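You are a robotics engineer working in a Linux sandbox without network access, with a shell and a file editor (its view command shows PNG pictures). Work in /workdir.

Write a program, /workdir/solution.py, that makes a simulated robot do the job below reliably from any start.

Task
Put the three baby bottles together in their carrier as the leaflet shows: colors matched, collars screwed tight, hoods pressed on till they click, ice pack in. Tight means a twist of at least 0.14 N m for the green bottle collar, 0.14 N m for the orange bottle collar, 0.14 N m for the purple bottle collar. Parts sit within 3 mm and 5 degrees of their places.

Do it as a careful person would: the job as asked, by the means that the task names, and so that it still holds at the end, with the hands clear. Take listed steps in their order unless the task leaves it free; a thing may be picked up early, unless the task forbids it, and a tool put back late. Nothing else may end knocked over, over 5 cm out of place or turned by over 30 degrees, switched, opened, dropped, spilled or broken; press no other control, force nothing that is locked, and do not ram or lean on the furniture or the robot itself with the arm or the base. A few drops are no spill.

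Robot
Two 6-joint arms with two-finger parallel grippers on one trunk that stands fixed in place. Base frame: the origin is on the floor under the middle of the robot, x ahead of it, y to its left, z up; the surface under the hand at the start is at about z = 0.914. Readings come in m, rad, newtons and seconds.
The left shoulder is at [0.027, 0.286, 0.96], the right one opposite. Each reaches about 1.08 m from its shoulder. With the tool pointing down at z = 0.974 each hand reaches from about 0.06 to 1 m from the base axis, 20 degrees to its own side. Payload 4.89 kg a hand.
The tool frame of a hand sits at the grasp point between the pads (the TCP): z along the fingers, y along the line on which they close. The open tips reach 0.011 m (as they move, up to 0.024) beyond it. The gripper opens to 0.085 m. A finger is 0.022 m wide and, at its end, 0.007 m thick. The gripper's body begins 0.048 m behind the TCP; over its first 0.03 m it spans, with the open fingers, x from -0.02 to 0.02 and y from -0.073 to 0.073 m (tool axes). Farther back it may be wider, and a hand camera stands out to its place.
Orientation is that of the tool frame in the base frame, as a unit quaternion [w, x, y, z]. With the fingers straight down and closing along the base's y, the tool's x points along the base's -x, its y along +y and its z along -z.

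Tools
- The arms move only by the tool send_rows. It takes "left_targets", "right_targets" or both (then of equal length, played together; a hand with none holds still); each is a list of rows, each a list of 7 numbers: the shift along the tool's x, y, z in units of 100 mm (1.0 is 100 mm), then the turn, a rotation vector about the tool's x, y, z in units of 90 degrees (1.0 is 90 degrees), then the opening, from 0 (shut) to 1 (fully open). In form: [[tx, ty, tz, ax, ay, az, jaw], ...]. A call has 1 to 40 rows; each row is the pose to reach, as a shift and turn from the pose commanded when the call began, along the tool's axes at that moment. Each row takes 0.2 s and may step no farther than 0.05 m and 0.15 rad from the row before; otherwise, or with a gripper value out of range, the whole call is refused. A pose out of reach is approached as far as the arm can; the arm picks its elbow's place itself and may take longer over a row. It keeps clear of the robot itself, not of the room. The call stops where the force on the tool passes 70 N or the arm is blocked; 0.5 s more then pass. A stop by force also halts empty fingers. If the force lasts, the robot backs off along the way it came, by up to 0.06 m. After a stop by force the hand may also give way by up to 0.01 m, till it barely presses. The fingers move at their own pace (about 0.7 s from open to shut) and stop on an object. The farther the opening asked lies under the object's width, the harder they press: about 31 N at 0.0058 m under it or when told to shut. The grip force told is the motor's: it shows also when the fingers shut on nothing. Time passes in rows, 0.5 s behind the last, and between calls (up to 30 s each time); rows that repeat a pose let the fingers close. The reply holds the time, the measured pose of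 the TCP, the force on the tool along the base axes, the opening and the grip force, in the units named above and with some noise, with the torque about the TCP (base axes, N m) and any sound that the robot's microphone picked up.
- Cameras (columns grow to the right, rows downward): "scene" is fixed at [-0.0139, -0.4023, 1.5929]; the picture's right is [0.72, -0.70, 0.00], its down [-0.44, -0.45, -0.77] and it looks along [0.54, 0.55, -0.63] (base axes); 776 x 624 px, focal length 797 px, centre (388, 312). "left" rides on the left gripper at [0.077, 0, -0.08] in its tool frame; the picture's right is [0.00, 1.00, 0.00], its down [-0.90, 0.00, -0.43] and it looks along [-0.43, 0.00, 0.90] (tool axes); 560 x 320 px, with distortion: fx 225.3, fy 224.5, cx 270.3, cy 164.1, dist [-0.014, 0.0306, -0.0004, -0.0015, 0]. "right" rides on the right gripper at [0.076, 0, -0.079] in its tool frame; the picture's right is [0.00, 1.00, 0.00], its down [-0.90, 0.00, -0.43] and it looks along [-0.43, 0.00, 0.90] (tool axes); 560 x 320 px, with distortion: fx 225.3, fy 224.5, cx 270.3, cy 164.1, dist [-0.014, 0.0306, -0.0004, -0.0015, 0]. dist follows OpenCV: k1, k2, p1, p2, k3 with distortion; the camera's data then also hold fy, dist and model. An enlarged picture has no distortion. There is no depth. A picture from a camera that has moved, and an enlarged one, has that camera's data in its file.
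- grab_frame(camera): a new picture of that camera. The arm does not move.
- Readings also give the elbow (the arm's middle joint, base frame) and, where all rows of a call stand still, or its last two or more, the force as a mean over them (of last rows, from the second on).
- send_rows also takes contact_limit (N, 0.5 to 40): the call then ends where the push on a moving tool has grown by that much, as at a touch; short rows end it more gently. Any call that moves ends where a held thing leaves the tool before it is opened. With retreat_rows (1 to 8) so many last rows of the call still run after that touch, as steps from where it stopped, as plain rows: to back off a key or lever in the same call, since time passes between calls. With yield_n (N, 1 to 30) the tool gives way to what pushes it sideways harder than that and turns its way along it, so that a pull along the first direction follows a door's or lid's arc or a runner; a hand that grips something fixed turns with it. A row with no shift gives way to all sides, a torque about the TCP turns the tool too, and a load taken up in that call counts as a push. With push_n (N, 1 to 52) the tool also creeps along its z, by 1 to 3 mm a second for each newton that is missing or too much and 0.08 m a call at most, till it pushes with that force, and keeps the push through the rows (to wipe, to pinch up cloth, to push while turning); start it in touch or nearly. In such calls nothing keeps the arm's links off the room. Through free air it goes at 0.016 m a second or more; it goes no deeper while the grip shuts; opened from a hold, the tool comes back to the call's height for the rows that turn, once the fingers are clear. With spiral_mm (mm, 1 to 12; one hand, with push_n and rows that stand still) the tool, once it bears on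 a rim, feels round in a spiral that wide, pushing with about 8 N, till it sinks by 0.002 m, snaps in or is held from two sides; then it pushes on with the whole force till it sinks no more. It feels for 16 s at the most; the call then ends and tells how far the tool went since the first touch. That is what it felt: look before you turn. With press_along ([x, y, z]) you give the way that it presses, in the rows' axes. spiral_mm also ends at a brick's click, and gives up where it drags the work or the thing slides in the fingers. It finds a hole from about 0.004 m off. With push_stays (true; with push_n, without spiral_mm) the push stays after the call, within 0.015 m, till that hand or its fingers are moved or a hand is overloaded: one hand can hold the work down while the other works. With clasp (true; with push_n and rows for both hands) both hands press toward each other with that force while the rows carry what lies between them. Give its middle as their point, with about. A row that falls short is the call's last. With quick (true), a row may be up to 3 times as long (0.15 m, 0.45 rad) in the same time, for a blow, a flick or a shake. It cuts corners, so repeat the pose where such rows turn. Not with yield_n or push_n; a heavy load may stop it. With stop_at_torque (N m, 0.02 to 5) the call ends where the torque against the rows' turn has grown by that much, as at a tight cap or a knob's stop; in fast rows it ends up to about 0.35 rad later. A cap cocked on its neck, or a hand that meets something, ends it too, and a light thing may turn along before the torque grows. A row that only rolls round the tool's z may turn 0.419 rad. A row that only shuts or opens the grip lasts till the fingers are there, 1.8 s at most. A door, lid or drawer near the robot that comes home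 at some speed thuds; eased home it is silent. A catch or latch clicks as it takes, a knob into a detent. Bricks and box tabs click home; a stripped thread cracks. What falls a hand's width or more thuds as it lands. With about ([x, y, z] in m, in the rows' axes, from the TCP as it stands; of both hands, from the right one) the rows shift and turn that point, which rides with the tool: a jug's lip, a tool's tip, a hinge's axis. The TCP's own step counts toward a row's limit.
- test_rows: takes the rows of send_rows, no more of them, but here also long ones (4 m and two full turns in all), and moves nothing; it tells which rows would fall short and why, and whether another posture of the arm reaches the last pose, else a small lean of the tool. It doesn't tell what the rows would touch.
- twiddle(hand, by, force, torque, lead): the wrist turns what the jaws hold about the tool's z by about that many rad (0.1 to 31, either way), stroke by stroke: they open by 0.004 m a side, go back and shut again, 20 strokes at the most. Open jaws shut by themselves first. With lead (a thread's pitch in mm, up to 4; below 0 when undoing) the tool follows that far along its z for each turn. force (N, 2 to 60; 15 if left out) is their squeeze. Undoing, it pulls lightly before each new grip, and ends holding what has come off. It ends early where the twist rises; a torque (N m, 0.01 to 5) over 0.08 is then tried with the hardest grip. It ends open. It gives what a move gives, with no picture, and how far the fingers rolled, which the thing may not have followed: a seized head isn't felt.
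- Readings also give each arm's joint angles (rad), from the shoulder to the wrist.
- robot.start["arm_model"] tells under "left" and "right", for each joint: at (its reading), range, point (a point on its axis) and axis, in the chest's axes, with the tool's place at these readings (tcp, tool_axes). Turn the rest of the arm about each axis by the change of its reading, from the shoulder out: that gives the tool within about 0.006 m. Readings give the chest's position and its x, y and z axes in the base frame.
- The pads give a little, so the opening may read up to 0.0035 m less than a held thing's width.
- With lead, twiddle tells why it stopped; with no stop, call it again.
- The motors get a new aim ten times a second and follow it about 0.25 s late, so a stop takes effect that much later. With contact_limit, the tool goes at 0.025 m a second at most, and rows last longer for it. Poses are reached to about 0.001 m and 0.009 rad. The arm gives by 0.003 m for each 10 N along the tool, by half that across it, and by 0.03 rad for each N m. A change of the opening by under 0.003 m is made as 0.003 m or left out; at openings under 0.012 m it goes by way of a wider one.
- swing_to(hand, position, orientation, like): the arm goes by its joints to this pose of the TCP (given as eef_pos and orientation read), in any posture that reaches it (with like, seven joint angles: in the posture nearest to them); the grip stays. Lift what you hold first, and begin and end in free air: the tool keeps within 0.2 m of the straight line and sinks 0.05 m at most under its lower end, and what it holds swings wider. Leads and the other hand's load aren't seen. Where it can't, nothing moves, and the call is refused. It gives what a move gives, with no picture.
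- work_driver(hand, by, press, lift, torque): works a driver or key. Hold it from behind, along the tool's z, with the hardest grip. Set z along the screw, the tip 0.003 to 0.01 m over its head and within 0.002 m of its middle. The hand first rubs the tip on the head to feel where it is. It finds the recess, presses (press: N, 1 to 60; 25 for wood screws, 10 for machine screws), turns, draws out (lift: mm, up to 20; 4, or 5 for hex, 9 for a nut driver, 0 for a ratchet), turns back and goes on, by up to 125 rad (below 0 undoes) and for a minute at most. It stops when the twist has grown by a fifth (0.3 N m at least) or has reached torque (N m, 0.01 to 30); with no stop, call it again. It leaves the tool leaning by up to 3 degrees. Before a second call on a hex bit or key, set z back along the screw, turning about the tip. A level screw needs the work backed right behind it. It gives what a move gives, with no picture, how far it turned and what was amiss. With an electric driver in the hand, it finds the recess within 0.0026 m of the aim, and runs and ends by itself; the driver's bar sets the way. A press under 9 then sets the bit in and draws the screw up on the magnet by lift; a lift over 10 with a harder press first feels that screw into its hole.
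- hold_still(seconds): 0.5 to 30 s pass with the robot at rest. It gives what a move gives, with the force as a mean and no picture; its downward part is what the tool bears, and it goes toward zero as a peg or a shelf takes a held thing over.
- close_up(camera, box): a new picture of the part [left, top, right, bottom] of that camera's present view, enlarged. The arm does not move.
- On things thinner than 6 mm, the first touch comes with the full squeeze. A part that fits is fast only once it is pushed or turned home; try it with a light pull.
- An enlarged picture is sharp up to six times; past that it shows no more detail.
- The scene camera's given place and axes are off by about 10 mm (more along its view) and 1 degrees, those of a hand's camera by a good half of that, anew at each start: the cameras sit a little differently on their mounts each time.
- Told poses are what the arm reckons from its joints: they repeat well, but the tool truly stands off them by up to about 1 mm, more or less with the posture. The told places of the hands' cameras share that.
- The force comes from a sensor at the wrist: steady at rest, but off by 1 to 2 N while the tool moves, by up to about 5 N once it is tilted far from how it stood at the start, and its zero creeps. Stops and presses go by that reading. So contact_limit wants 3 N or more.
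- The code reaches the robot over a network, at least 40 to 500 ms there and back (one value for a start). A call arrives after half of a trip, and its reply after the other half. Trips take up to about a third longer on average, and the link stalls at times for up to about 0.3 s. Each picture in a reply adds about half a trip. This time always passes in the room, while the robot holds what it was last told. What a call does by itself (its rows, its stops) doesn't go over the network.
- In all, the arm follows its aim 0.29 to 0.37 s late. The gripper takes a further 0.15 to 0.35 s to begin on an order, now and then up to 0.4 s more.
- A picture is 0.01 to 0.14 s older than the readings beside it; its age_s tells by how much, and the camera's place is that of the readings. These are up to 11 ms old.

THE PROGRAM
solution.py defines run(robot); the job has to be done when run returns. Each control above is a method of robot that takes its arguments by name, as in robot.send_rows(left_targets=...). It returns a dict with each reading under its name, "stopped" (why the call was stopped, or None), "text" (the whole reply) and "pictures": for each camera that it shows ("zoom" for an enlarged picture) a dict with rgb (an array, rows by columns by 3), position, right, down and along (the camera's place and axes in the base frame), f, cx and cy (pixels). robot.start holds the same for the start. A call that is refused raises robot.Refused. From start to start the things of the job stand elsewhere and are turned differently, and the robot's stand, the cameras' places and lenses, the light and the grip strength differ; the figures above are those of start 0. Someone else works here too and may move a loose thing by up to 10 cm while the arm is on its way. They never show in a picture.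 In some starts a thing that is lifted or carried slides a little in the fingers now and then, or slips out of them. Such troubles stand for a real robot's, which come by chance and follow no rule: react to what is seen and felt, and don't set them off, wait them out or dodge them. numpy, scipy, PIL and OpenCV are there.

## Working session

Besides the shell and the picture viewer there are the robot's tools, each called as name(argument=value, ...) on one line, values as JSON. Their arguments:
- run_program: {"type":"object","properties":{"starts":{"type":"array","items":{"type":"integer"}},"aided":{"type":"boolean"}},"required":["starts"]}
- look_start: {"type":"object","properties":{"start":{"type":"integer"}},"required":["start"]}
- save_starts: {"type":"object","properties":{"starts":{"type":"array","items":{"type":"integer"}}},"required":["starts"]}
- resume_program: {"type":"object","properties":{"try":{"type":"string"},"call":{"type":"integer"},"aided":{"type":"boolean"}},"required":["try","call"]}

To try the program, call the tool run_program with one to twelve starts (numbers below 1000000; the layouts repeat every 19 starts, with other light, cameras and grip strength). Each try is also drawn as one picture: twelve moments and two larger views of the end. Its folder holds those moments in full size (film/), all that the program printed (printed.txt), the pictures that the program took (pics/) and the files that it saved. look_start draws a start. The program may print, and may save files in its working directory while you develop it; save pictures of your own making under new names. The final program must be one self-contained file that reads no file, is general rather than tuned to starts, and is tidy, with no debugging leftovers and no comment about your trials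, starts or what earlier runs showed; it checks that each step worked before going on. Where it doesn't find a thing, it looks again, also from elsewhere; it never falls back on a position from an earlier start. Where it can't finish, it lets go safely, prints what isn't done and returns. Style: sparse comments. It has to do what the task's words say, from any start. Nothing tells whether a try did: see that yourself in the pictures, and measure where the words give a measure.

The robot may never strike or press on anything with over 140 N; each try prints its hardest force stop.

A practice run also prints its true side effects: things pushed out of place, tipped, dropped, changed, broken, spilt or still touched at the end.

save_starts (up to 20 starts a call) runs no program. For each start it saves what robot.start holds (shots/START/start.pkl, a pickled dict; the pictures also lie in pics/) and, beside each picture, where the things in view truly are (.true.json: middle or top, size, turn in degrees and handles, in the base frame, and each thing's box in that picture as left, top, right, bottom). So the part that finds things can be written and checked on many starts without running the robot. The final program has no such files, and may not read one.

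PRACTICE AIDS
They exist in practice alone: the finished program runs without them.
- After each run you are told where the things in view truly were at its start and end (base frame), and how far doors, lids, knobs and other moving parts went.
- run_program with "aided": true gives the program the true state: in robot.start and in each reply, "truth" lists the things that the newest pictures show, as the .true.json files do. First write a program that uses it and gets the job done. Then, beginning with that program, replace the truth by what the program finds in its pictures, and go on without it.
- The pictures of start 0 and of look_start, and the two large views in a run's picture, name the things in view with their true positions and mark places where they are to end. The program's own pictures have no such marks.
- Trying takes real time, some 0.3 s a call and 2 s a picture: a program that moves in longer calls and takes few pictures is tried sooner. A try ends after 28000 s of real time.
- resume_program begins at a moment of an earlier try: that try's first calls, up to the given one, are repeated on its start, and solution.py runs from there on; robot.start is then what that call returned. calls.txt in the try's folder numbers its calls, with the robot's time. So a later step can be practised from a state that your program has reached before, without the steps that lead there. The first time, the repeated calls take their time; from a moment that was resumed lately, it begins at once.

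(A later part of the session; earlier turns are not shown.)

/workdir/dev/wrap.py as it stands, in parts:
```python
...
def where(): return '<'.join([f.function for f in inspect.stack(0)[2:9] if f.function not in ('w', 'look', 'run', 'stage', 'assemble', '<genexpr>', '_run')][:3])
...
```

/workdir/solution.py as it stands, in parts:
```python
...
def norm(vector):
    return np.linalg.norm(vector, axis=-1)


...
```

View /workdir/start0/pics/000_left.png

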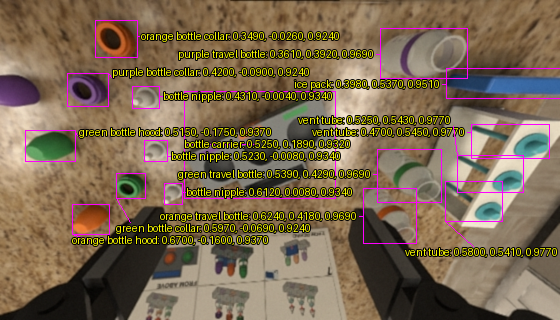

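```bash
cd /workdir; python - <<'EOF'
import numpy as np
D='''126 568 202 -80 539 276 552 199 564 122 612 209;127 560 172 -105 563 252 544 177 523 101 603 162;128 537 200 -74 499 271 520 195 542 120 581 213;129 493 161 -113 509 239 478 168 447 96 534 142;130 558 189 -91 542 266 540 188 538 110 603 188;131 473 175 -78 441 249 457 172 471 95 517 184;132 488 193 -80 458 265 471 190 485 112 532 201;133 524 189 -65 474 253 509 182 542 112 566 209;134 512 196 -84 488 271 496 194 503 115 556 202;135 500 170 -81 471 243 482 168 495 89 545 179;136 506 194 -112 520 274 490 202 460 130 548 177;137 523 181 -83 497 255 506 179 516 102 569 185;138 529 182 -73 491 254 513 179 536 104 573 196;139 584 177 -76 549 249 566 172 586 98 628 188;140 570 163 -96 560 243 552 166 544 89 616 159;141 501 156 -77 468 229 485 152 502 75 545 166;142 536 180 -111 547 261 521 187 492 115 579 164;143 510 168 -107 516 247 492 173 470 99 553 155;144 488 202 -94 479 279 472 202 465 124 533 199;1001 560 172 -105 562 253 543 176 524 101 603 161;20002 536 200 -74 499 272 521 195 541 121 578 213;300003 568 201 -80 539 276 552 199 564 122 612 209;404040 529 183 -73 492 251 514 177 536 103 572 197;987654 493 161 -113 508 241 477 168 449 96 535 143'''
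A=np.array([l.split() for l in D.split(';')],float); L=[]
for r in A:
    a=np.radians(r[3]); L.append((r[4:].reshape(4,2)-r[1:3])@np.array([[np.cos(a),-np.sin(a)],[np.sin(a),np.cos(a)]]))
E=np.linalg.norm(np.array(L)-[[-78,-17],[0,-17],[78,-17],[0,45.5]],axis=2)
print('max',E.max(0).round(1),'mean',E.mean(0).round(1)); print([(int(A[i,0]),int(j),float(round(E[i,j],1))) for i,j in zip(*np.where(E>2.4))])
EOF
cmp solution.py runs/031_start987654/solution.py && wc -l solution.py
```

```text
max [3.2 2.  2.2 2. ] mean [1.6 1.1 1.2 1. ]
[(138, 0, 2.6), (144, 0, 3.2), (404040, 0, 2.6)]
1671 solution.py
```

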